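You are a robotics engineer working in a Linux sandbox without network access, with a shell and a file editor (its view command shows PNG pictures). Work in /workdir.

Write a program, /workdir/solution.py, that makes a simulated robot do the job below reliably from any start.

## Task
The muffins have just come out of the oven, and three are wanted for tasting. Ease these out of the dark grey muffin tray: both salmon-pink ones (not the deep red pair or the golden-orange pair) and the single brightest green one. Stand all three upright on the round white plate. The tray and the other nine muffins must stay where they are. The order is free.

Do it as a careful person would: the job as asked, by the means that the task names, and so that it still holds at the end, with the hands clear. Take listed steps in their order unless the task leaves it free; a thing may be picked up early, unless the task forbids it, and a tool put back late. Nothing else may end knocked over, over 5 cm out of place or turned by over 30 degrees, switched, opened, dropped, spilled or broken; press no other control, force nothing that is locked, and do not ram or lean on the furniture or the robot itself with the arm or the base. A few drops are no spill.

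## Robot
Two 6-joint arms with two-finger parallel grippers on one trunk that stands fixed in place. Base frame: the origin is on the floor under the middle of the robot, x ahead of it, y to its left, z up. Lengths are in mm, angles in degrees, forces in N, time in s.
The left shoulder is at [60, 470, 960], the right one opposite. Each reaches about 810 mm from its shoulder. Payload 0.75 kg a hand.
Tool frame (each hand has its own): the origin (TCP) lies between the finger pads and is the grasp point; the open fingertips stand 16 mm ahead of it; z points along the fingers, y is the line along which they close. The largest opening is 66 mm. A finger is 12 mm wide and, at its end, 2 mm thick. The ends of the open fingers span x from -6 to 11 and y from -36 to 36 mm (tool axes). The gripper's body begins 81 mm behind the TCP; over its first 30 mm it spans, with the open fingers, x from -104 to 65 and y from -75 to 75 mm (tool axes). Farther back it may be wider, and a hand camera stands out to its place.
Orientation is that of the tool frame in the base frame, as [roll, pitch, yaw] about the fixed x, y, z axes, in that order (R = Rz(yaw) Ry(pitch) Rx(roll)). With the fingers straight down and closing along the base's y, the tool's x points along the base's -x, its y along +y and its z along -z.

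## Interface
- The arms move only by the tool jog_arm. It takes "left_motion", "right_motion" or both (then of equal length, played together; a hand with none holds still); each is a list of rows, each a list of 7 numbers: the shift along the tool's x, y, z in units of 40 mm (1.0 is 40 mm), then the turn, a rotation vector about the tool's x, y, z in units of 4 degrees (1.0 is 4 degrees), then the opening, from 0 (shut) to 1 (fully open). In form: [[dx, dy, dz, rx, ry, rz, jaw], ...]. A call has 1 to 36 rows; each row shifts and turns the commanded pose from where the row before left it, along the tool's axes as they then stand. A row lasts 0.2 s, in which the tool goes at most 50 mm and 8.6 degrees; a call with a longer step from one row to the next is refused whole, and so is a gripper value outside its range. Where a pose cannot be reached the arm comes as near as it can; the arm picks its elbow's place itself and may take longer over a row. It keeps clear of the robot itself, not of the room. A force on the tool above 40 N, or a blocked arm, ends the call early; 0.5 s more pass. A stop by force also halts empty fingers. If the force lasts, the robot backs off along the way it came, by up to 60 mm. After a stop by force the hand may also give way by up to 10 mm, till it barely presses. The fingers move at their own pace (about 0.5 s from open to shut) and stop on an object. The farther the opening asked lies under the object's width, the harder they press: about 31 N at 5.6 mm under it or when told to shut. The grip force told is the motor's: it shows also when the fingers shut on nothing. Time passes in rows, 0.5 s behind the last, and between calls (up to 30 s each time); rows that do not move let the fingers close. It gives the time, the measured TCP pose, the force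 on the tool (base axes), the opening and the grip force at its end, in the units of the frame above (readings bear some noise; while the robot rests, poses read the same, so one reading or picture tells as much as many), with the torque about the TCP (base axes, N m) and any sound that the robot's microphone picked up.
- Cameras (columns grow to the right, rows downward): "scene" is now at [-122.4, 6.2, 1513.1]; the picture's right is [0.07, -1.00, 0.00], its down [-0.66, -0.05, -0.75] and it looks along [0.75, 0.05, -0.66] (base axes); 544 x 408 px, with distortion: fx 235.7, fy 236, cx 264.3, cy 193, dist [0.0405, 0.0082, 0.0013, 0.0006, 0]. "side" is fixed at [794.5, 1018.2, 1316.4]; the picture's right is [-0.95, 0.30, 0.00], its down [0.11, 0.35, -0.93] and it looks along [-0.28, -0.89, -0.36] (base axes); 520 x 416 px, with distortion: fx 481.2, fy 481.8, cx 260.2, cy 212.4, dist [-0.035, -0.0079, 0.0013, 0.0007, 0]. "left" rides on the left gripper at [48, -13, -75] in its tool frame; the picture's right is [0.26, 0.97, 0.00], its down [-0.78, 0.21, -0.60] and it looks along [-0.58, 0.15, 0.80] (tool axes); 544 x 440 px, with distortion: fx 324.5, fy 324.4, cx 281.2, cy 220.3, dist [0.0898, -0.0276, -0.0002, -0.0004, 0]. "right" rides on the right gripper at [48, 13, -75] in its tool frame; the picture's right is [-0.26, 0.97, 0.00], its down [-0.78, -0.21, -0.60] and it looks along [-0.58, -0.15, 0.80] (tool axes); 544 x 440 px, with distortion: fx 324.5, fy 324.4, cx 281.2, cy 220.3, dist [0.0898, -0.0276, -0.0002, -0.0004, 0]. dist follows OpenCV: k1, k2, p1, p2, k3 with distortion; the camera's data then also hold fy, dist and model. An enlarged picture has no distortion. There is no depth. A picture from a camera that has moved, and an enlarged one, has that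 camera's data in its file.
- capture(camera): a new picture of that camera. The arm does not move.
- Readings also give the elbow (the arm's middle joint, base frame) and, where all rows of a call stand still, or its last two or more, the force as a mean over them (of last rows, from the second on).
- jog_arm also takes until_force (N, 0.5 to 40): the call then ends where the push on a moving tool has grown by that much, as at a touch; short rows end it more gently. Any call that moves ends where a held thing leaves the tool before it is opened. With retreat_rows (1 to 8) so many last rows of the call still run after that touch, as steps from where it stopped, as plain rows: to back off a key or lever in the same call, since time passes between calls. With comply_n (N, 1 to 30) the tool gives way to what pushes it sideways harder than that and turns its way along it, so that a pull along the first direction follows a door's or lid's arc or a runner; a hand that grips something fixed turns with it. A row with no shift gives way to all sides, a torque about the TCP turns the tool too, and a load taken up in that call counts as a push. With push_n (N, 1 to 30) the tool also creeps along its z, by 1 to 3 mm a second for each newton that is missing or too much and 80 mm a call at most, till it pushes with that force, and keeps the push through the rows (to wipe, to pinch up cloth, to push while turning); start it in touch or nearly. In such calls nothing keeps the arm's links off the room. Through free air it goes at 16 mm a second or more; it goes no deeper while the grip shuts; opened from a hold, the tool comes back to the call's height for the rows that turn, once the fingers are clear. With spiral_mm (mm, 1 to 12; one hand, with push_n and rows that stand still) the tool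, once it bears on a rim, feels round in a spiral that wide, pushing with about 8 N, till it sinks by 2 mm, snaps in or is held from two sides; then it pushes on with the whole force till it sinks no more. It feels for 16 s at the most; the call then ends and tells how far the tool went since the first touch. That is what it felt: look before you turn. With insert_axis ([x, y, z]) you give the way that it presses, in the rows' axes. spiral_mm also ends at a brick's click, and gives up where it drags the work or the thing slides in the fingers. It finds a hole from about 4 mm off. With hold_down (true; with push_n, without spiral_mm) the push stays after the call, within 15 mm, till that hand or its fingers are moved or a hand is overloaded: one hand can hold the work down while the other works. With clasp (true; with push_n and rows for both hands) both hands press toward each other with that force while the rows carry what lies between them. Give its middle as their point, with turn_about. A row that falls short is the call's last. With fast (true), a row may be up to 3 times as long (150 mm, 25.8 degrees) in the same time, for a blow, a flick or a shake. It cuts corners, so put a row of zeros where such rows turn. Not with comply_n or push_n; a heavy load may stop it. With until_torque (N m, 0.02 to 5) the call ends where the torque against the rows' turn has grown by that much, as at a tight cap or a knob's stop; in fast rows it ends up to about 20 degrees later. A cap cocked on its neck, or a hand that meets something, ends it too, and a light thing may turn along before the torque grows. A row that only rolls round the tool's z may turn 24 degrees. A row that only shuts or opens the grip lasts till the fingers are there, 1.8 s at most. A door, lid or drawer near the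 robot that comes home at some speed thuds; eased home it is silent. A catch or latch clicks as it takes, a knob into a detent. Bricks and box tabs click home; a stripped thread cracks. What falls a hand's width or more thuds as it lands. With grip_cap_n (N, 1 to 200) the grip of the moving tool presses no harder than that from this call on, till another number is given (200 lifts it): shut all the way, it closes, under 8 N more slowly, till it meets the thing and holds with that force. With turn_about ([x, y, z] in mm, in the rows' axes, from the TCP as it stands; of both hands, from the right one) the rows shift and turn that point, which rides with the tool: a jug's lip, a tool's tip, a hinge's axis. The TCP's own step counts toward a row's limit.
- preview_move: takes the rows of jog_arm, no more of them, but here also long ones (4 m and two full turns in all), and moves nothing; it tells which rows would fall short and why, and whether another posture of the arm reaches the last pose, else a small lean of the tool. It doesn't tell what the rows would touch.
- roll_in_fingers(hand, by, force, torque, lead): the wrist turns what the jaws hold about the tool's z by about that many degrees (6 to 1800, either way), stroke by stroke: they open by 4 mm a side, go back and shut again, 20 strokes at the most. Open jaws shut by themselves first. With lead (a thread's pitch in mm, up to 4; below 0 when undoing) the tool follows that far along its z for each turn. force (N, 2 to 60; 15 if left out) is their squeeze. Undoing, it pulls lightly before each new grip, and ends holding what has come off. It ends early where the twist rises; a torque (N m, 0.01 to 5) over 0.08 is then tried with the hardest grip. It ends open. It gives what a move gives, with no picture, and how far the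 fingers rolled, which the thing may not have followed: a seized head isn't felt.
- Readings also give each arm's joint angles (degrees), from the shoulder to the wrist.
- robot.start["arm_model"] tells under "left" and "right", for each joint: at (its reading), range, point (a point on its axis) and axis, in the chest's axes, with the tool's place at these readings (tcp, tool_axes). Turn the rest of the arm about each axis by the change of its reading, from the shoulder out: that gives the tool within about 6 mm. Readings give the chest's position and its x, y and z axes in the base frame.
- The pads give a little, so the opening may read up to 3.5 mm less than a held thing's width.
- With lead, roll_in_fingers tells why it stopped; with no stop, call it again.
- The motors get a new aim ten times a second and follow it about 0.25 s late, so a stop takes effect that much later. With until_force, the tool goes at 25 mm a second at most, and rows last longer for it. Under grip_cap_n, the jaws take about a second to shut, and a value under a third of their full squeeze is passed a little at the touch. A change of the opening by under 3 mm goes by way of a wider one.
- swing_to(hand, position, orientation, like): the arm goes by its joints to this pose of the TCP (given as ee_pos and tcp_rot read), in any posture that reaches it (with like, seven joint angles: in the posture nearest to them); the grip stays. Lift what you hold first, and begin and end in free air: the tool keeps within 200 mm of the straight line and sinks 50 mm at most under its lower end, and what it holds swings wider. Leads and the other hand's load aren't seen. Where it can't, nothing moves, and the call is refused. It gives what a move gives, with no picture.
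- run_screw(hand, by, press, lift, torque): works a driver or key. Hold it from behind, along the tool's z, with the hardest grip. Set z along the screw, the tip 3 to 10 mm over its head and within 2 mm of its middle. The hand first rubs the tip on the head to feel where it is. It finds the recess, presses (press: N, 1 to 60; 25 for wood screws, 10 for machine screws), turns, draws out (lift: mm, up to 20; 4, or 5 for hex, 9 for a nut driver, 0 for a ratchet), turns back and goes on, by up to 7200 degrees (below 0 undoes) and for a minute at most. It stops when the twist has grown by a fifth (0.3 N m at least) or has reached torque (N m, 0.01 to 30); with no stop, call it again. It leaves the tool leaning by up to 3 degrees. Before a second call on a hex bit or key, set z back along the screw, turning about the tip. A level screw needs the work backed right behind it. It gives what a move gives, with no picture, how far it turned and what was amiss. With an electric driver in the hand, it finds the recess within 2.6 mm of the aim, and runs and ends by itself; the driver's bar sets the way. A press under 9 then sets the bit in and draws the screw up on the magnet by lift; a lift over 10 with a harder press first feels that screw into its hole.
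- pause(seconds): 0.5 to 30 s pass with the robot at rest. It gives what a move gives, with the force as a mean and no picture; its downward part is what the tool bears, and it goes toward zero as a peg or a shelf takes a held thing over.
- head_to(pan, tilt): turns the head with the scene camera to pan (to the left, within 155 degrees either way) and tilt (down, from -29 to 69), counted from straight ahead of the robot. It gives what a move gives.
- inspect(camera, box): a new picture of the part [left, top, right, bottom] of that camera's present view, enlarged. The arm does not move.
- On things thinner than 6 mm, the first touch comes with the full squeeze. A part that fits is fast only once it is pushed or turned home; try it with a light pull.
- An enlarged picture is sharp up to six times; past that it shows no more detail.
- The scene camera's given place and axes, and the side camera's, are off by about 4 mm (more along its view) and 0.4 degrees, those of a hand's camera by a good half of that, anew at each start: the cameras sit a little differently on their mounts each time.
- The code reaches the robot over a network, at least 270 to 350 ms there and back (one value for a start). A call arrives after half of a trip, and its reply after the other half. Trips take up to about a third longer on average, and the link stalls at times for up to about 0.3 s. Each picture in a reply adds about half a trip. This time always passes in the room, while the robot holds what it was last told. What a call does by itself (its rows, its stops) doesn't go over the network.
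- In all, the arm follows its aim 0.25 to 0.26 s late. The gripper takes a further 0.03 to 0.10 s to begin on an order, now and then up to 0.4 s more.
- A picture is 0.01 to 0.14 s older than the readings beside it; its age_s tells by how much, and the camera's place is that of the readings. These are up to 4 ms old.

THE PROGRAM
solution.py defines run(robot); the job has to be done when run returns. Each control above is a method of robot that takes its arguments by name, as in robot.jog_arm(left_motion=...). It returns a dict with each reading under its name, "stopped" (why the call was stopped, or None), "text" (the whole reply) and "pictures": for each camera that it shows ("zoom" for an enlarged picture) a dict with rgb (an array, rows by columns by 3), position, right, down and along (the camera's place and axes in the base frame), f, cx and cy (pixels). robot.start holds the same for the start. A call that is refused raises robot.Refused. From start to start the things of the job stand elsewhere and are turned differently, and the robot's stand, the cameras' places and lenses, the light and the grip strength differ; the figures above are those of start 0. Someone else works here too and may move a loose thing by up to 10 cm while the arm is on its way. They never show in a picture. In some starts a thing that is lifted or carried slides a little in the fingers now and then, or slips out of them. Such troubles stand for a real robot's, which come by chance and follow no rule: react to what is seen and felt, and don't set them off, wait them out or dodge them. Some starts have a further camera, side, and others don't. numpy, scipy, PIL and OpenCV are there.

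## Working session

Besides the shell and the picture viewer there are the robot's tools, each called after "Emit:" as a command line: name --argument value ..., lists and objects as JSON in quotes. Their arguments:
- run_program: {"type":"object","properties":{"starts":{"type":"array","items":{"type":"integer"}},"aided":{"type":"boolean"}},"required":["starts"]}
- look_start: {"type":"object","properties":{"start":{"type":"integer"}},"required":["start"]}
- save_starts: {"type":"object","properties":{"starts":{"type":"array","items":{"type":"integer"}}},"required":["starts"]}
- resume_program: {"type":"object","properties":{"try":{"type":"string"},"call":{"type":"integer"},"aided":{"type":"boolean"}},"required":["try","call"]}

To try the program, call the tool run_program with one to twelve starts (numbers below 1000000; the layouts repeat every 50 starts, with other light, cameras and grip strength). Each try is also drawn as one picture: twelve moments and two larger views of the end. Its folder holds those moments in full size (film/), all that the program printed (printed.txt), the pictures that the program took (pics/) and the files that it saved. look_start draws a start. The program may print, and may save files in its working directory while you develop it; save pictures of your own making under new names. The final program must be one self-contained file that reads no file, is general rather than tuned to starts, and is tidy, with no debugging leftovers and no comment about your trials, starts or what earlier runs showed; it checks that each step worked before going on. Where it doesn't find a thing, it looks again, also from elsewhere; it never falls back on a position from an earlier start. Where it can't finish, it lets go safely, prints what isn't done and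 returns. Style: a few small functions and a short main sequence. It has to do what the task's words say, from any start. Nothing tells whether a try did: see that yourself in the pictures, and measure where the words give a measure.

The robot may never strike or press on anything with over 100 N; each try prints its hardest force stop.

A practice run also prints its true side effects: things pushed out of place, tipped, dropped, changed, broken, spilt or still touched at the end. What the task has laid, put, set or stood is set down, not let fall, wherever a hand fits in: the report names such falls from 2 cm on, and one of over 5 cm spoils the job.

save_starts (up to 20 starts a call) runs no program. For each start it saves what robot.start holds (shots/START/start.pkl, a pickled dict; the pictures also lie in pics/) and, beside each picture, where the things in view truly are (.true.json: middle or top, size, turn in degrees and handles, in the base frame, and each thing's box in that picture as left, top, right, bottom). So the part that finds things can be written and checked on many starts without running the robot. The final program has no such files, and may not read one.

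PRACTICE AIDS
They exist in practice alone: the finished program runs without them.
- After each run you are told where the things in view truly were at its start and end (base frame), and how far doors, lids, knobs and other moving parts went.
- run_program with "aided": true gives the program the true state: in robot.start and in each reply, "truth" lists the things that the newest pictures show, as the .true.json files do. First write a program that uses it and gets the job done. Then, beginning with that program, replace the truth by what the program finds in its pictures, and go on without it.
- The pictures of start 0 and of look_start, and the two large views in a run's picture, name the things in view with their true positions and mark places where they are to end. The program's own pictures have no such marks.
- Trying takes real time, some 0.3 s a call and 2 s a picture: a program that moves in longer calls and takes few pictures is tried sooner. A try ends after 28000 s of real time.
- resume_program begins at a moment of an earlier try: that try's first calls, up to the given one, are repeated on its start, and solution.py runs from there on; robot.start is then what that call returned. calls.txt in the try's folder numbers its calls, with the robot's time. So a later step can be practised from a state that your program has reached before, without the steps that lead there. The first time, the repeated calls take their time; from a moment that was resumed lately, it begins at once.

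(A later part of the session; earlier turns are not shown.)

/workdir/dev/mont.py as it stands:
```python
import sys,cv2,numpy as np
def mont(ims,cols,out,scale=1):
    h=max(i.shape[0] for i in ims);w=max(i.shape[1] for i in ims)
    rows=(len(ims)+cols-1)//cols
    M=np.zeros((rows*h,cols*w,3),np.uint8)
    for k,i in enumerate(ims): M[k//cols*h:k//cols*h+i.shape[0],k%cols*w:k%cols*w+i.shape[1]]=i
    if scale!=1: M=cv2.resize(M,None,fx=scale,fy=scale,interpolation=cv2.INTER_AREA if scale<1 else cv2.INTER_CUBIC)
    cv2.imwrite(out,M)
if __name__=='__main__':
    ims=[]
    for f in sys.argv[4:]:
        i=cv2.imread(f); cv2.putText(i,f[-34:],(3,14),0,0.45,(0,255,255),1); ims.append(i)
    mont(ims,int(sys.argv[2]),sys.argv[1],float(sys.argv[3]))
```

```bash
cd /workdir && cat src/c_arm.py src/d_job.py src/z_dev.py dev/b.sh
```

```text
class Trouble(Exception):
    """A step did not work."""


class Arm:
    """One arm, moved by its fingertips, with its camera."""

    def __init__(self, robot, side):
        self.robot, self.side, self.reading = robot, side, robot.start
        self.model = robot.start["arm_model"][side]
        self.shoulder = np.add(robot.start["chest position"], self.model["point"][1])
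        self.skew = np.eye(3)  # how the hand is truly turned from its reading
        self.lead = np.zeros(6)  # how far each joint's command lies ahead of the joint
        self.width = OPEN
        view, (tip, axes) = View(robot.start["pictures"][side]), self.pose()
        self.camera, self.camera_axes = TIP + (view.eye - tip) @ axes, axes.T @ view.axes

    def read(self, name):
        return np.array(self.reading[f"{self.side}_{name}"], float)

    def pose(self):
        axes = Rotation.from_euler("xyz", self.read("tcp_rot"), degrees=True).as_matrix() @ self.skew
        return self.read("ee_pos") + axes @ TIP, axes

    def outward(self, point):
        return unit((point - self.shoulder) * LEVEL)

    def facing(self, point, tilt):
        """Tool axes with the fingers down, leaning by tilt degrees away from the shoulder."""
        x, y, _ = self.outward(point)
        return Rotation.from_euler("ZY", [np.arctan2(y, x), np.radians(180 - tilt)]).as_matrix()

    def spare(self, tip, axes):
        """How much farther the arm could stretch at this pose."""
        return ARM_LENGTH - length(tip - HAND_LENGTH * axes @ self.skew[2] - self.shoulder)

    def tilt_for(self, tip):
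        """The least lean of the fingers at which a point is in easy reach."""
        for tilt in range(10, 57):
            if self.spare(tip, self.facing(tip, tilt)) > np.interp(tilt, (10, 45, 55, 56), (24, 6, -3, -20)):
                return tilt
        raise Trouble("out of reach")

    def forward(self, angles):
        """TCP, tool axes and Jacobian at these joint angles."""
        rot, shift, axes, points = np.eye(3), np.array(self.reading["chest position"], float), [], []
        for j, angle in zip(JOINTS, angles):
            axes.append(rot @ self.model["axis"][j])
            points.append(rot @ self.model["point"][j] + shift)
            step = turn(axes[-1] * np.radians(angle - self.model["at"][j]))
            rot, shift = step @ rot, step @ (shift - points[-1]) + points[-1]
        tool = rot @ Rotation.from_matrix(np.transpose(self.model["tool_axes"])).as_matrix()
        tcp = rot @ self.model["tcp"] + shift
        return tcp, tool, np.hstack([np.cross(axes, tcp - points), 200 * np.array(axes)]).T

    def inverse(self, tcp, tool, angles):
        for _ in range(8):
            place, axes, jacobian = self.forward(angles)
            miss = np.r_[tcp - place, 200 * turn_between(axes, tool)]
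            angles = angles + np.degrees(np.linalg.solve(jacobian.T @ jacobian + 25 * np.eye(6), jacobian.T @ miss))
        return angles

    def play(self, tcp):
        """By how many degrees, either way, a command must lead each joint to overcome its friction."""
        reach = np.linalg.norm((tcp - self.shoulder) * LEVEL)
        return -np.array([0.18, 0.0042 * reach, 0.5, 0.05, 0.6, 0.15]), np.array([0.18, 0, 0.45, 0.05, 0, 0.15])

    def move(self, tip, axes=None, width=None, step=25):
        """Take the fingertips along a straight line, step mm a row."""
        here, now = self.pose()
        axes = now if axes is None else axes
        self.width = self.width if width is None else width
        tip = tip + min(self.spare(tip, axes), 0) * self.outward(tip)
        angles = self.read("joint angles")[JOINTS]
        tcp, tool, _ = self.forward(angles)
        shift, swing = tip - here - (axes - now) @ TIP, turn_between(now, axes)
        count = int(max(np.linalg.norm(shift) / step, np.linalg.norm(swing) / 0.1)) + 1
        aim, rows = self.forward(angles + self.lead), []
        for part in np.linspace(0, 1, count + 1)[1:]:
            ahead = self.inverse(tcp + part * shift, turn(part * swing) @ tool, angles)
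            self.lead = np.clip(self.lead + 12 * (ahead - angles), *self.play(tcp + part * shift))
            angles, last, aim = ahead, aim, self.forward(ahead + self.lead)
            row = np.r_[(aim[0] - last[0]) @ last[1] / 40, np.degrees(turn_between(last[1], aim[1]) @ last[1]) / 4]
            split = int(max(np.linalg.norm(row[:3]) / 1.2, np.linalg.norm(row[3:]) / 2.1)) + 1
            rows += [[*(row / split).tolist(), self.width / OPEN]] * split
        rows += [[0, 0, 0, 0, 0, 0, self.width / OPEN]] * 2
        for first in range(0, len(rows), 36):
            self.reading = self.robot.jog_arm(**{f"{self.side}_motion": rows[first:first + 36]})
            if self.reading["stopped"]:
                self.lead = np.zeros(6)
                if "left the tool" in self.reading["stopped"]:
                    return
                raise Trouble(f"the arm was stopped: {self.reading['stopped']}")
        self.lead = np.clip(angles + self.lead - self.read("joint angles")[JOINTS], *self.play(self.read("ee_pos")))

    def go(self, tip, tilt=0, step=25):
        """Move through free air, leaning as needed, and make up for what the joints fall short."""
        for tolerance in (5, 5, 20):
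            self.move(tip, self.facing(tip, max(tilt, self.tilt_for(tip))), step=step)
            if length(self.pose()[0] - tip) < tolerance:
                return
        raise Trouble("the hand did not get to its aim")

    def grip(self, width, force=200):
        self.width, rows = width, [[0, 0, 0, 0, 0, 0, width / OPEN]] * 6
        self.reading = self.robot.jog_arm(**{f"{self.side}_motion": rows}, grip_cap_n=force)

    def holds(self):
        return self.width < MUFFIN[0] * 1.6 and self.read("grip_force") > 0.6

    def park(self):
        """Fold the arm and swing it aside, out of the head camera's way."""
        self.go(self.shoulder + 260 * self.outward(self.pose()[0]) + 190 * UP)
        self.go(self.shoulder + [260, 0, 190])
        self.go(self.shoulder + [130, np.copysign(225, self.shoulder[1]), 190])

    def look(self):
        view = View(self.robot.capture(camera=self.side)["pictures"][self.side])
        tip, axes = self.pose()
        view.eye, view.axes = tip + axes @ (self.camera - TIP), axes @ self.camera_axes
        finger = np.linspace(FINGER_END, FINGER_END + 2.7 * (FINGER_ROOT - FINGER_END), 4).reshape(-1, 3)
        finger[:, 1] -= (OPEN - self.read("width")) / 2
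        for side in (-1, 1):
            paint(view.hidden, view.lens((finger * [1, side, 1] - self.camera) @ self.camera_axes), 1, 6)
        return view

    def calibrate(self):
        """Find where the camera sits on the hand, from the open fingers' edges against a bright ground."""
        view, points, outs = self.look(), [], []
        for side, ends in itertools.product((-1, 1), ((FINGER_ROOT[0], FINGER_END[0]), FINGER_END[1:3],
                                                      (FINGER_END[2], FINGER_ROOT[2]))):
            points.append(np.linspace(*ends, 16)[2:-2] * [1, side, 1])
            along = unit(np.gradient(view.lens((points[-1] - self.camera) @ self.camera_axes), axis=0))
            outs.append(side * np.c_[-along[:, 1], along[:, 0]])
        points, outs, grey = np.vstack(points), np.vstack(outs), view.rgb.mean(2) + 10
        for span, gap in ((8, 2.5), (1.2, 1)):
            shifts = np.array(list(itertools.product(np.linspace(-span, span, 21), repeat=3))) * [1, 1, 1.6]
            places = self.camera + shifts @ self.camera_axes.T
            pixels = view.lens((points - places[:, None]) @ self.camera_axes)
            near, far = ([sample(grey, pixels + way * outs) for way in (reach, -reach)] for reach in (gap, 5))
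            self.camera = places[np.clip((near[0] - near[1]) / (far[0] + far[1]), -0.6, 0.6).mean(1).argmax()]

    def adopt(self, view):
        """Take over a fitted view's turn; gives the shift of the things that its place implies."""
        self.skew = turn(turn_between(self.camera_axes, self.skew @ self.pose()[1].T @ view.axes))
        tip, axes = self.pose()
        return tip + axes @ (self.camera - TIP) - view.eye


def head_views(robot):
    for pan, tilt in ((20, 38), (45, 38), (-10, 45), (-40, 38), (20, 55)):
        robot.head_to(pan=pan, tilt=tilt)
        yield View(robot.capture(camera="scene")["pictures"]["scene"])


def close_up(robot, view, centre):
    pixels = view.pixels(centre + 220 * ring(16))
    box = np.clip([pixels.min(0), pixels.max(0)], 0, view.white.shape[::-1])
    return View(robot.inspect(camera="scene", box=box.ravel().astype(int).tolist())["pictures"]["zoom"])


def find_from_head(robot, name, shade, pattern, shape, present=(0,), yaws=(0,), rise=20):
    """Look round for a pattern of domes; gives their centres and colours."""
    for view in head_views(robot):
        score, centres = search(view, getattr(view, shade), pattern, shape[0], 1100, present, yaws)
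        note('head score', round(score, 2))
        if score > 0.15:
            view = close_up(robot, view, centres.mean(0))
            eye, axes, slack = view.eye, view.axes, [20, 20, rise, 1e-4, 1e-4, 0.1]
            _, good = fit(view, getattr(view, shade), centres[list(present)], shape, slack)
            note('head good', round(np.concatenate(good).mean(), 2))
            if np.concatenate(good).mean() > 0.45:
                return (centres - view.eye) @ view.axes @ axes.T + eye, view.colours(centres)
    raise Trouble(f"the {name} is not to be seen")


def find_top(view, shade, place, stray, rise):
    """Move the camera so that a muffin's top shows at place; gives the share of its outline that fits."""
    align(view, 100 + shade, place[None], MUFFIN, place, stray)
    _, (good,) = fit(view, shade, place[None], MUFFIN, [10, 10, rise, 1e-4, 1e-4, 1e-4])
    pixels = view.pixels(place + 0.7 * outline(view.eye - place, *MUFFIN, 24))
    filled = (sample(shade, pixels) > 100) | (sample(view.hidden, pixels) > 0)
    note('top good', good.sum(), len(good), 'filled', filled.mean().round(2), np.percentile(sample(shade, pixels), [10, 50]))
    return good.mean() if good.sum() > 5 and filled.mean() > 0.75 else 0


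class Tray:
    """The twelve cups, and which of them are still full."""

    def __init__(self, robot):
        self.robot, self.full, self.cups = robot, set(range(len(CUPS))), CUPS + [600, 0, WORKTOP]
        self.colours = self.find(range(-90, 90, 3))

    def find(self, yaws=range(-45, 45, 3)):
        self.cups, colours = find_from_head(self.robot, "tray", "cake", self.cups, MUFFIN, self.full, yaws)
        return colours

    def assign(self, muffins, plate):
        """Give the muffins their cups: the pair that follows the deep red one in hue, and the greenest."""
        pinks = sorted(np.argsort(hue(self.colours))[2:4], key=lambda cup: length(self.cups[cup] - plate.place))
        green = np.argmax(self.colours[:, 1] - self.colours[:, ::2].max(1))
        for muffin, cup in zip(muffins, [*pinks, green]):
            muffin.tray, muffin.cup = self, cup

    def corner(self, plate):
        return self.cups[length(self.cups - plate.place).argmin()]

    def matches(self, view):
        """Whether the cups show the colours that the head camera saw in them, but for a common cast."""
        casts = (unit(view.colours(self.cups)) - unit(self.colours))[list(self.full)]
        casts = casts[np.isfinite(casts[:, 0])]
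        note('casts', len(casts), (100 * length(casts - np.median(casts, 0))).mean().round(1))
        return len(casts) < 2 or length(casts - np.median(casts, 0)).mean() < 0.07

    def sight(self, arm, cup, wide):
        """Measure the tray with the hand camera; gives the place of one cup's muffin."""
        view, full, angles = arm.look(), [cup, *(self.full - {cup})], (-4, 0, 4) if wide else (0,)
        slack = [20, 20, 20, 0.1, 0.1, 0.1] if wide else [5, 5, 3, 0.02, 0.02, 0.02]
        e0 = view.eye; _D['log'][-1].update(ref=self.colours, cups=self.cups, order=full, wide=wide)
        align(view, view.cake, self.cups[full], MUFFIN, self.cups[cup], 40 if wide else 20, angles, angles)
        own, good = fit(view, view.cake, self.cups[full], MUFFIN, slack)
        note('tray', self.cups[cup], own[0], 'good', good[0].sum(), round(np.concatenate(good).mean(), 2), 'shift', view.eye - e0)
        if np.concatenate(good).mean() < (0.5 if wide else 0.3) or good[0].sum() < 10 or not self.matches(view):
            raise Trouble("the hand camera does not find it in its cup")
        self.cups = self.cups + arm.adopt(view)
        return self.cups[cup] + own[0] * LEVEL


class Muffin:
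    """A wanted muffin: in its cup at first, later wherever it was put or fell."""

    def __init__(self, name, hues):
        self.name, self.hues, self.tries, self.served = name, hues, 0, False
        self.tray = self.cup = self.place = None

    def in_cup(self):
        return self.cup in self.tray.full

    def sight(self, arm, wide=False):
        """Measure its place with the hand camera."""
        if self.in_cup():
            self.place = self.tray.sight(arm, self.cup, wide)
        else:
            view = arm.look()
            if not find_top(view, view.likeness(self.hues), self.place, *((48, 30) if wide else (20, 3))):
                raise Trouble("the hand camera does not find its top")
            self.place = self.place + arm.adopt(view)
        note('muffin', self.place, 'off', (arm.pose()[0] - self.place) @ arm.facing(self.place, 0) * [-1, 1, -1])
        return self.place

    def visit(self, arm, tilt=0):
        """Bring the hand camera over it, from elsewhere at each try, and measure its place."""
        place = self.tray.cups[self.cup] if self.in_cup() else self.place
        arm.go(place - (70 - 12 * self.tries) * arm.outward(place) + 100 * UP, tilt)
        return self.sight(arm, wide=True)

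    def find(self, plate):
        """Look for it by its colour along the way from its cup to the plate."""
        tray, home = self.tray, self.tray.cups[self.cup]
        others = [*tray.cups[list(tray.full - {self.cup})], *(plate.seen + offset for offset in plate.taken)]
        way = np.vstack([point + 130 * ring(12) for point in (home, tray.corner(plate), plate.seen)])
        middle = plate.seen + (home - plate.seen) / 2 * LEVEL
        for view in head_views(tray.robot):
            shade = view.likeness(self.hues, others) * paint(np.zeros_like(view.hidden), view.pixels(way), 1)
            score, (self.place,) = search(view, 100 + shade, middle[None], MUFFIN[0], 600)
            note('find', round(score, 2), self.place, length(unit(self.place - view.eye) - unit(home - view.eye)).round(3))
            if score > 0.25:
                at_home = length(unit(self.place - view.eye) - unit(home - view.eye)) < 0.012
                tray.full = tray.full | {self.cup} if at_home and self.tries % 2 else tray.full - {self.cup}
                return
        raise Trouble("its top is not to be seen")


class Plate:
    """The plate, as the head camera sees it and as the hand finds it, and the spots taken on it."""

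    def __init__(self, robot):
        self.robot, self.taken = robot, []
        self.seen = self.place = self.find(np.array([600, 0, WORKTOP + 20.0]), rise=20)

    def find(self, guess, rise):
        return find_from_head(self.robot, "plate", "white", guess[None], PLATE, rise=rise)[0][0]

    def hover(self, arm, offset, tilt=0):
        """Take the hand to an offset from the plate, following it if it has been moved."""
        for _ in range(TRIES):
            arm.go(self.place + offset, tilt)
            shift = self.find(self.seen, rise=0.01) - self.seen
            self.seen, self.place = self.seen + shift, self.place + shift
            note('plate moved' if length(shift) < 4 else 'PLATE MOVED', shift)
            if length(shift) < 4:
                return
        raise Trouble("the plate does not stay put")

    def sight(self, arm):
        view = arm.look()
        e0 = view.eye
        align(view, view.white, self.place[None], PLATE, self.place, 60, (-4, 0, 4))
        _, (good,) = fit(view, view.white, self.place[None], PLATE, [20, 20, 20, 0.02, 0.02, 0.001])
        note('plate good', good.sum(), len(good), view.eye - e0)
        if good.sum() < 35:
            raise Trouble("the hand camera does not find the plate")
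        return view

    def measure(self, arm):
        """Calibrate the hand camera against the white plate, and measure the plate with it."""
        self.hover(arm, 65 * UP - 80 * arm.outward(self.place), arm.tilt_for(self.place))
        arm.calibrate()
        self.place = self.place + arm.adopt(self.sight(arm))
        note('plate', self.place)

    def check(self, arm, muffins):
        """Look which muffins stand upright on the plate, in spots that leave room for the rest."""
        self.hover(arm, 140 * (UP - arm.outward(self.place)))
        view, height = self.sight(arm), (MUFFIN_FOOT - PLATE_DEPTH) * UP
        eye, self.taken = view.eye, []
        for muffin in (muffin for muffin in muffins if not muffin.in_cup()):
            shade = view.likeness(muffin.hues, [self.place + offset for offset in self.taken])
            upright = find_top(view, shade, self.place + height, 64, 0.01) > 0.25
            offset, view.eye = eye - view.eye, eye
            muffin.served = upright and (18 if len(self.taken) < 2 else 0) < length(offset) < 58
            note('on plate', muffin.name, muffin.served, offset @ arm.facing(self.place, 0) * [-1, 1, -1])
            if muffin.served:
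                self.taken.append(offset + height)

    def free_spot(self, arm):
        """Of the spots that leave the most room between three muffins, the one farthest from the arm."""
        choices = itertools.combinations(42 * ring(18) @ arm.facing(self.place, 0).T, 3 - len(self.taken))
        spots = max(choices, key=lambda new: pdist([*self.taken, *new]).min().round())
        return max(spots, key=lambda spot: spot @ (arm.outward(self.place) - 0.3 * unit(arm.shoulder * LEVEL)))


def pick(arm, muffin, tilt):
    """Slide the fingertips down between the muffin and its cup, squeeze gently and lift; gives the lean used."""
    place = muffin.visit(arm, tilt)
    out, sunk = arm.outward(place), place[2] < muffin.tray.cups[0, 2] + 12
    tilt, widths = max(tilt, arm.tilt_for(place + 10 * UP + 5 * out)), (60, 56.5, 53) if sunk else (OPEN, 60, 55)
    note('PICK', muffin.cup, 'tilt', tilt)
    axes, steep = arm.facing(place, tilt), np.interp(tilt, (15, 40), (0, 1))
    for height in (55, 28, 16):
        arm.move(place + height * UP - 0.6 * (height - 5) * out, axes, widths[0], step=10)
        place = muffin.sight(arm)
    for width in widths:  # narrower each time that a fingertip lands on the cup's rim
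        arm.move(place + 10 * UP - 3 * out, axes, width, step=5)
        place = muffin.sight(arm)
        arm.move(place - 3 * UP + (6 * steep - 1) * out, axes, step=3)
        note('   depth', (arm.pose()[0] - place) @ arm.facing(place, 0) * [-1, 1, -1])
        if arm.pose()[0][2] < place[2] + 3.5 + 2.5 * steep:
            break
    arm.move(place - 11 * UP + 8 * steep * out, axes, width - 5, step=3)
    note('   depth', (arm.pose()[0] - place) @ arm.facing(place, 0) * [-1, 1, -1])
    arm.grip(43 - 4 * steep - muffin.tries, force=5)
    note('   hold', (arm.pose()[0] - place) @ arm.facing(place, 0) * [-1, 1, -1])
    arm.move(place + 30 * UP + 6 * steep * out, axes, step=6)
    arm.go(place + 48 * UP - 10 * out, tilt, step=10)
    if not arm.holds():
        raise Trouble("it did not come up with the fingers")
    muffin.tray.full.discard(muffin.cup)
    return tilt


def set_down(arm, tip, tilt, width=OPEN):
    """Lower the fingertips to a point, open them and draw them away."""
    away, tilt = UP - arm.outward(tip) / 3, max(tilt, arm.tilt_for(tip))
    note('PLACE tilt', tilt)
    for height, step in ((15, 10), (0, 4)):
        if not arm.holds():
            raise Trouble("it slipped out of the fingers")
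        arm.go(tip + height * away, tilt, step)
    arm.grip(width)
    arm.go(tip + 45 * away, tilt, step=8)


def serve(arm, muffin, plate):
    """Take one muffin to the plate, by way of the tray's nearest corner if it sits in its cup."""
    if len(muffin.tray.full) == len(CUPS):
        muffin.visit(arm)  # the cups show how the hand is truly turned
        plate.measure(arm)
    spot, corners = plate.free_spot(arm), [muffin.tray.corner(plate)] if muffin.in_cup() else []
    for corner in corners:
        arm.go(corner - 70 * arm.outward(corner) + 110 * UP)
    tilt = pick(arm, muffin, min(arm.tilt_for(plate.place + spot) - 20, 22))
    for corner in corners:
        arm.go(corner - 10 * arm.outward(corner) + 52 * UP, tilt)
    plate.hover(arm, spot + 45 * UP - 20 * arm.outward(plate.place), tilt)
    set_down(arm, plate.place + spot + 3 * UP, tilt)


def let_go(arm, muffin):
    """Put a muffin that is still held back where it came from, and take the hand away."""
    tip = arm.pose()[0]
    arm.move(tip + 30 * UP - 20 * arm.outward(tip), step=10)
    if arm.holds():
        arm.go(muffin.place + 55 * UP)
        set_down(arm, muffin.place, 0, 58)
    arm.grip(OPEN)
    arm.park()


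def attempt(arm, muffin, plate, muffins):
    """One try at serving a muffin. After a failed one, everything is looked for anew."""
    if muffin.tries:
        plate.check(arm, muffins)
        if muffin.served:
            return
        arm.park()
        muffin.tray.find()
        muffin.find(plate)
    serve(arm, muffin, plate)
    plate.check(arm, muffins)


def serve_all(arm, plate, muffins):
    while muffin := next((muffin for muffin in muffins if not muffin.served and muffin.tries < TRIES), None):
        try:
            attempt(arm, muffin, plate, muffins)
        except (Trouble, arm.robot.Refused) as trouble:
            print(f"Trouble with {muffin.name}: {trouble}.")
            note('TROUBLE', trouble)
            let_go(arm, muffin)
        muffin.tries += 1


def run(robot):
    arms, muffins = [Arm(robot, side) for side in ("right", "left")], [Muffin(*kind) for kind in WANTED]
    try:
        for arm in arms:
            arm.park()
        tray, plate = Tray(robot), Plate(robot)
        tray.assign(muffins, plate)
        arm = min(arms, key=lambda arm: length(arm.shoulder - tray.cups.mean(0)))
        serve_all(arm, plate, muffins)
        arm.park()
        note(plate.find(plate.seen, 1))
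    except (Trouble, robot.Refused) as trouble:
        print(f"Stopped: {trouble}.")
    for muffin in muffins:
        if not muffin.served:
            print(f"Not done: {muffin.name} does not stand upright on the plate.")


# ---- development wrapper
import pickle, traceback
np.set_printoptions(precision=1, suppress=True, linewidth=220, floatmode='fixed', sign=' ', legacy='1.25')
_D = dict(log=[], lines=[], n=0, robot=None, truth={})
def note(*a):
    _D['lines'].append(' '.join(str(x) for x in a))
def side(p, half=50):
    robot = _D['robot']
    if 'side' in robot.start['pictures']:
        u, v = View(robot.start['pictures']['side']).pixels(p)
        try: robot.inspect(camera='side', box=[int(u - half), int(v - .8 * half), int(u + half), int(v + .8 * half)])
        except robot.Refused as e: note('side refused', e)
class _Spy:
    def __init__(s, r): s.r = r; s.start = r.start; s.Refused = r.Refused; s.last = {k: v for k, v in r.start.items() if k != 'pictures'}
    def __getattr__(s, n):
        def call(**k):
            rows = k.get('left_motion', [])
            if _D['drops'] and rows and rows[0][6] < 0.7 and np.linalg.norm(np.array(rows)[:, :3], axis=1).sum() > 7:
                f = _D['drops'].pop(0); i = int(f * (len(rows) - 2))
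                if f >= 0:
                    k['left_motion'] = [[*r[:6], 0.88] if i <= j < i + 3 else r for j, r in enumerate(rows)]; note('DROP', round(f, 2))
            x = getattr(s.r, n)(**k)
            if n == 'jog_arm': _D['jogs'].append((k, s.last, {a: b for a, b in x.items() if a not in ('pictures', 'truth')}))
            if 'left_ee_pos' in x: s.last = {k: v for k, v in x.items() if k != 'pictures'}
            if n in ('capture', 'inspect'):
                _D['log'].append(dict(cam=k['camera'], pic=list(x['pictures'].values())[0], truth=x.get('truth'), reading=s.last))
                t = ''
                for th in x.get('truth') or []:
                    if 0 and th['name'] in ('pink muffin', 'bright green muffin'): t += f" {th['name'][:1]}{th.get('centre')}^{th.get('top_z')}"
                    if 0 and th['name'] == 'plate': t += f" plate{th.get('top')}"
                note(f"  [{len(_D['log']) - 1}] {n} {k['camera']}", t)
            return x
        return call
_move, _grip, _fit, _look = Arm.move, Arm.grip, fit, Arm.look
def _state(a):
    return ('F', a.read('contact_force'), 'w', a.read('width'), 'g', a.read('grip_force'), 'skew', np.degrees(Rotation.from_matrix(a.skew).as_rotvec()), 't', a.reading['time_s'], a.reading['stopped'] or '', *[l for l in a.reading['text'].split('\n') if 'reach' in l or 'sound' in l or 'heard' in l])
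def _m(a, tip, *x, **k):
    try: _move(a, tip, *x, **k)
    finally: note('  move', a.side[0], np.array(tip, float), 'err', a.pose()[0] - tip, *_state(a))
def _g(a, *x, **k):
    _grip(a, *x, **k); note('  grip', a.pose()[0], *_state(a))
def _l(a, *x, **k):
    v = _look(a, *x, **k); _D['log'][-1].update(eye=v.eye, axes=v.axes, hidden=v.hidden > 0, pose=a.pose()); return v
def fit(view, shade, centres, shape, *x, **k):
    r = _fit(view, shade, centres, shape, *x, **k)
    _D['log'][-1].setdefault('fits', []).append(dict(eye=view.eye, axes=view.axes, centres=centres, own=r[0], shape=shape))
    _D['log'][-1].update(fit=dict(eye=view.eye, axes=view.axes, centres=centres, own=r[0], shape=shape, hidden=view.hidden > 0))
    return r
Arm.move, Arm.grip, Arm.look = _m, _g, _l
_run = main if 'main' in globals() else run
def run(robot):
    _D.update(log=[], lines=[], jogs=[], robot=_Spy(robot))
    _D['drops'] = list(np.random.default_rng(int(abs(sum(robot.start['left_ee_pos'])) * 10)).uniform(0, 0.85, NDROP))
    try: _run(_D['robot'])
    except Exception: note(traceback.format_exc()); print(traceback.format_exc()[-400:])
    open('notes.txt', 'w').write('\n'.join(_D['lines']) + '\n')
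    pickle.dump(_D['log'], open('log.pkl', 'wb'))
    pickle.dump(_D['jogs'], open('jogs.pkl', 'wb'))
#!/bin/bash
(cat src/[a-d]_*.py $2 src/z_dev.py; echo; echo "NDROP = ${1:-0}") > solution.py; python3 -c "import solution"
```

```bash
cd /workdir && ls; ls runs 2>/dev/null | tail -20; cat dev/n.sh dev/s.sh dev/w.py; dev/n.sh 018_start19 | tail -120 | cut -c1-230
```

```text
dev
pics
runs
shots
solution.py
src
src_v1
start0
014_start4
014_start5
014_start8
015_start5
015_start9
016_start11
016_start23
016_start4
017_start10
017_start12
017_start14
017_start16
018_start18
018_start19
018_start20
018_start21
018_start22
018_start24
018_start25
018_start26
#!/bin/bash
# notes of a run, shortened
sed 's/skew \[[^]]*\]//; s/  */ /g; s/\[ /[/g' runs/$1/notes.txt | grep -v 'capture scene\|inspect side' | cut -c1-170
#!/bin/bash
for d in runs/$1_*; do echo -n "== $d "; grep -E 'PICK|hold |PLACE|TROUBLE|False|^find |Error|DROP|MOVED|left the tool' $d/notes.txt | sed 's/.*left the tool.*/LEFT/; s/  */ /g; s/ muffin//; s/\[ /[/g; s/ tilt//' | tr '\n' ';'; grep 'top good' $d/notes.txt | tail -3 | cut -d' ' -f3,6 | tr '\n' ';'; echo; done
import pickle,glob,sys
for d in sorted(glob.glob(f'runs/{sys.argv[1]}_*')):
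    J=pickle.load(open(d+'/jogs.pkl','rb')); s=''; last=None
    for k,a,b in J:
        if 'left_motion' in k:
            w=k['left_motion'][-1][6]*66
            if w<47:
                if last!=w: s+=f'\n {w:.0f}:'
                s+=f" {b['left_width']:.0f}/{b['left_grip_force']}"+('*' if b['stopped'] else '')
            last=w
    print(d,s)
 move l [423.2 -46.9 1006.4] err [2.1 1.8 -2.6] F [-16.9 25.0 -9.1] w 41.0 g 1.2 t 275.4 
head score 0.51
 [47] inspect scene 
head good 0.9
plate moved [0.1 0.1 0.0]
PLACE tilt 28
 move l [431.0 -59.7 979.4] err [-0.9 -1.8 1.9] F [6.2 -7.8 10.3] w 41.0 g 1.1 t 279.6 
 move l [433.9 -63.8 964.4] err [1.4 -0.8 6.8] F [-8.9 11.8 3.3] w 41.4 g 1.8 t 281.8 
 move l [433.9 -63.8 964.4] err [0.4 0.3 2.3] F [-14.0 20.3 1.2] w 41.4 g 2.5 t 283.4 
 grip [434.8 -64.4 970.9] F [1.0 -1.2 1.3] w 66.0 g 0.1 t 285.6 left hand out of reach, approached as far as the arm can: row 1 (row 1: the arm is stretched; short by 0.0
 move l [425.3 -51.5 1009.4] err [-5.4 3.2 -19.5] F [18.2 -23.0 3.1] w 66.0 g 0.1 t 288.0 
 move l [425.3 -51.5 1009.4] err [-4.8 3.1 22.9] F [-16.7 23.0 -10.3] w 66.0 g 0.0 t 289.8 
 move l [425.3 -51.5 1009.4] err [0.9 -0.1 -1.1] F [-17.5 24.6 -9.1] w 66.0 g 0.1 t 291.6 
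 move l [318.1 53.9 1101.4] err [-1.3 -2.1 7.2] F [-0.6 3.6 -9.4] w 66.0 g 0.1 t 294.2 
 move l [318.1 53.9 1101.4] err [0.7 -1.2 -0.0] F [10.5 -17.5 8.2] w 66.0 g 0.0 t 295.6 
head score 0.6
 [49] inspect scene 
head good 1.0
plate moved [-0.1 -0.1 0.0]
 [50] capture left 
plate good 116 116 [2.2 -1.1 2.2]
top good 30 42 filled 1.0 [196.8 209.4]
on plate a pink muffin True [20.4 -38.5 0.0]
top good 5 31 filled 0.17 [0.0 0.0]
on plate a pink muffin False [-39.0 -38.4 -0.0]
 move l [318.1 53.8 1101.4] err [-0.8 2.2 0.4] F [0.6 -1.1 -5.7] w 66.0 g 0.1 t 300.0 
head score 0.6
 [52] inspect scene 
head good 1.0
plate moved [-0.1 0.0 -0.0]
 [53] capture left 
plate good 114 114 [1.6 -1.3 2.3]
top good 31 42 filled 1.0 [199.9 211.1]
on plate a pink muffin True [20.4 -38.1 -0.0]
top good 16 42 filled 0.0 [0.0 0.0]
on plate a pink muffin False [17.2 -37.8 0.0]
 move l [197.2 249.1 1150.0] err [1.7 1.0 -0.6] F [7.5 -9.2 7.9] w 66.0 g 0.0 t 306.2 
 move l [320.0 469.9 1150.0] err [-2.8 2.9 0.9] F [-8.5 -1.0 -10.3] w 66.0 g 0.1 t 309.6 
 move l [190.0 694.9 1150.0] err [-0.0 1.9 -0.3] F [-3.8 -8.2 -8.4] w 66.0 g 0.0 t 313.0 
head score 0.6
 [55] inspect scene 
head good 0.93
find 0.02 [434.3 -62.0 950.6] 0.586
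find 0.02 [438.3 -66.0 950.6] 0.59
find 0.03 [438.3 -58.0 950.6] 0.568
find 0.13 [442.3 -58.0 950.6] 0.543
find 0.0 [-121.7 -374.0 950.6] 1.261
TROUBLE its top is not to be seen
 move l [180.0 679.4 1179.7] err [1.6 2.1 0.8] F [0.6 1.2 -8.0] w 66.0 g 0.0 t 328.7 
 grip [181.6 681.3 1181.3] F [0.8 1.9 -7.2] w 66.0 g 0.0 t 330.7 
 move l [189.7 695.3 1150.0] err [0.0 -2.3 3.1] F [0.2 -0.5 4.9] w 66.0 g 0.0 t 332.3 
 move l [320.0 469.9 1150.0] err [-2.6 -0.9 0.2] F [-8.5 0.9 -8.2] w 66.0 g 0.1 t 335.8 
 move l [190.0 694.9 1150.0] err [-0.1 1.4 1.9] F [-4.2 -7.5 -9.0] w 66.0 g 0.1 t 339.2 
 move l [459.5 411.1 1037.8] err [4.2 0.6 -2.2] F [-10.2 1.7 -2.1] w 66.0 g 0.1 t 343.9 
 move l [539.7 484.7 1027.8] err [2.0 3.1 -3.2] F [-19.0 -1.1 -8.2] w 66.0 g 0.1 t 346.1 
 [61] capture left 
tray [609.6 486.9 927.8] [-0.1 -0.1 0.5] good 41 0.94 shift [-1.4 -1.8 -8.8]
casts 4 2.1
muffin [611.0 488.7 936.7] off [-69.4 1.4 87.9]
PICK 5 tilt 10
 move l [581.0 487.7 991.7] err [2.4 1.4 -4.7] F [-19.8 -0.7 -4.1] w 60.0 g 0.2 t 349.4 
 [62] capture left 
tray [611.1 488.8 936.7] [-0.1 0.0 0.5] good 36 0.87 shift [0.5 -0.3 -0.0]
casts 4 0.7
muffin [610.6 489.3 936.8] off [-27.2 0.8 50.2]
 move l [596.8 488.8 964.8] err [4.7 -0.6 -5.4] F [-16.0 -0.7 -1.7] w 60.0 g 0.1 t 351.8 
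 [63] capture left 
tray [610.7 489.2 936.8] [-0.1 -0.1 0.2] good 38 0.84 shift [-0.2 -1.1 -0.6]
casts 3 1.0
muffin [610.6 490.1 937.2] off [-9.2 -1.5 22.2]
 move l [604.0 489.9 953.2] err [2.3 0.3 -8.6] F [-21.4 -1.2 -3.3] w 60.0 g 0.1 t 353.6 
 [64] capture left 
tray [610.7 490.2 937.2] [0.0 0.5 0.4] good 33 0.79 shift [0.2 0.6 1.7]
casts 2 1.3
muffin [611.2 490.4 936.1] off [-5.1 0.1 8.5]
 move l [608.2 490.3 946.1] err [1.8 -0.5 -4.9] F [21.9 0.8 3.2] w 60.0 g 0.0 t 355.6 
 [65] capture left 
tray [611.2 490.0 936.1] [-0.1 0.4 0.6] good 28 0.76 shift [-0.4 -0.3 0.4]
casts 2 1.6
muffin [611.6 490.4 935.7] off [-1.6 -0.5 5.4]
 move l [610.6 490.4 932.7] err [2.4 0.5 1.8] F [7.6 1.1 6.8] w 59.9 g 0.1 t 357.9 
 depth [1.4 0.4 -1.2]
 move l [611.6 490.4 924.7] err [3.2 0.6 3.0] F [-2.6 -0.2 9.8] w 53.8 g 0.1 t 360.4 
 depth [3.2 0.5 -8.0]
 grip [614.8 489.6 923.8] F [-14.6 1.1 0.9] w 44.8 g 2.1 t 362.8 
 hold [3.1 -0.9 -12.0]
 move l [611.6 490.4 965.7] err [-0.1 0.6 -1.9] F [-0.5 -1.2 -8.6] w 43.6 g 2.8 t 365.6 
 move l [601.6 490.1 983.7] err [-1.4 0.5 -2.3] F [26.2 0.6 2.3] w 43.6 g 3.4 t 367.4 
 move l [518.8 402.3 979.8] err [-0.4 0.9 -2.0] F [20.2 -2.4 2.3] w 43.6 g 2.9 t 369.6 
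 move l [423.2 -46.9 1006.4] err [1.0 -1.1 0.2] F [-16.2 24.5 -8.7] w 43.6 g 2.7 t 374.7 
head score 0.52
 [67] inspect scene 
head good 0.89
plate moved [0.2 0.0 0.0]
PLACE tilt 27
 move l [431.0 -59.8 979.4] err [1.0 -0.5 -0.4] F [-8.8 10.9 -0.3] w 43.6 g 2.5 t 379.2 
 move l [433.9 -63.9 964.4] err [-0.8 0.6 -2.7] F [-15.6 19.1 -2.0] w 43.7 g 3.1 t 381.2 
 grip [433.4 -63.1 963.3] F [-2.8 5.1 -1.7] w 66.0 g 0.0 t 383.9 
 move l [425.3 -51.6 1009.4] err [-0.4 0.1 1.4] F [-0.3 1.0 -8.5] w 66.0 g 0.1 t 386.5 
 move l [318.1 53.8 1101.4] err [0.2 -1.9 -1.2] F [13.4 -20.9 10.1] w 66.0 g 0.0 t 389.2 
head score 0.58
 [69] inspect scene 
head good 0.98
plate moved [-0.1 -0.1 -0.0]
 [70] capture left 
plate good 112 116 [2.6 0.8 0.5]
top good 33 42 filled 1.0 [198.0 210.7]
on plate a pink muffin True [20.0 -38.6 0.0]
top good 9 42 filled 0.0 [0.6 11.0]
on plate a pink muffin False [60.4 5.1 0.0]
top good 35 42 filled 1.0 [154.9 163.5]
on plate the green muffin True [19.4 36.9 0.0]
 move l [196.7 248.7 1150.0] err [-0.5 0.8 2.4] F [7.8 -8.5 8.9] w 66.0 g 0.1 t 395.5 
 move l [320.0 469.9 1150.0] err [-1.4 4.8 0.8] F [-9.0 -2.2 -8.5] w 66.0 g 0.0 t 398.9 
 move l [320.0 469.9 1150.0] err [-0.7 0.6 1.1] F [-8.3 1.1 -8.2] w 66.0 g 0.1 t 400.3 
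 move l [190.0 694.9 1150.0] err [-1.9 -0.5 -2.3] F [-2.7 -7.9 -8.5] w 66.0 g 0.0 t 403.7 
head score 0.58
 [72] inspect scene 
head good 0.98
[390.6 -72.3 950.8]
```

```bash
cd /workdir && python3 dev/show.py 3 0.9 018_start19:44..49
```

```text
(no output)
```

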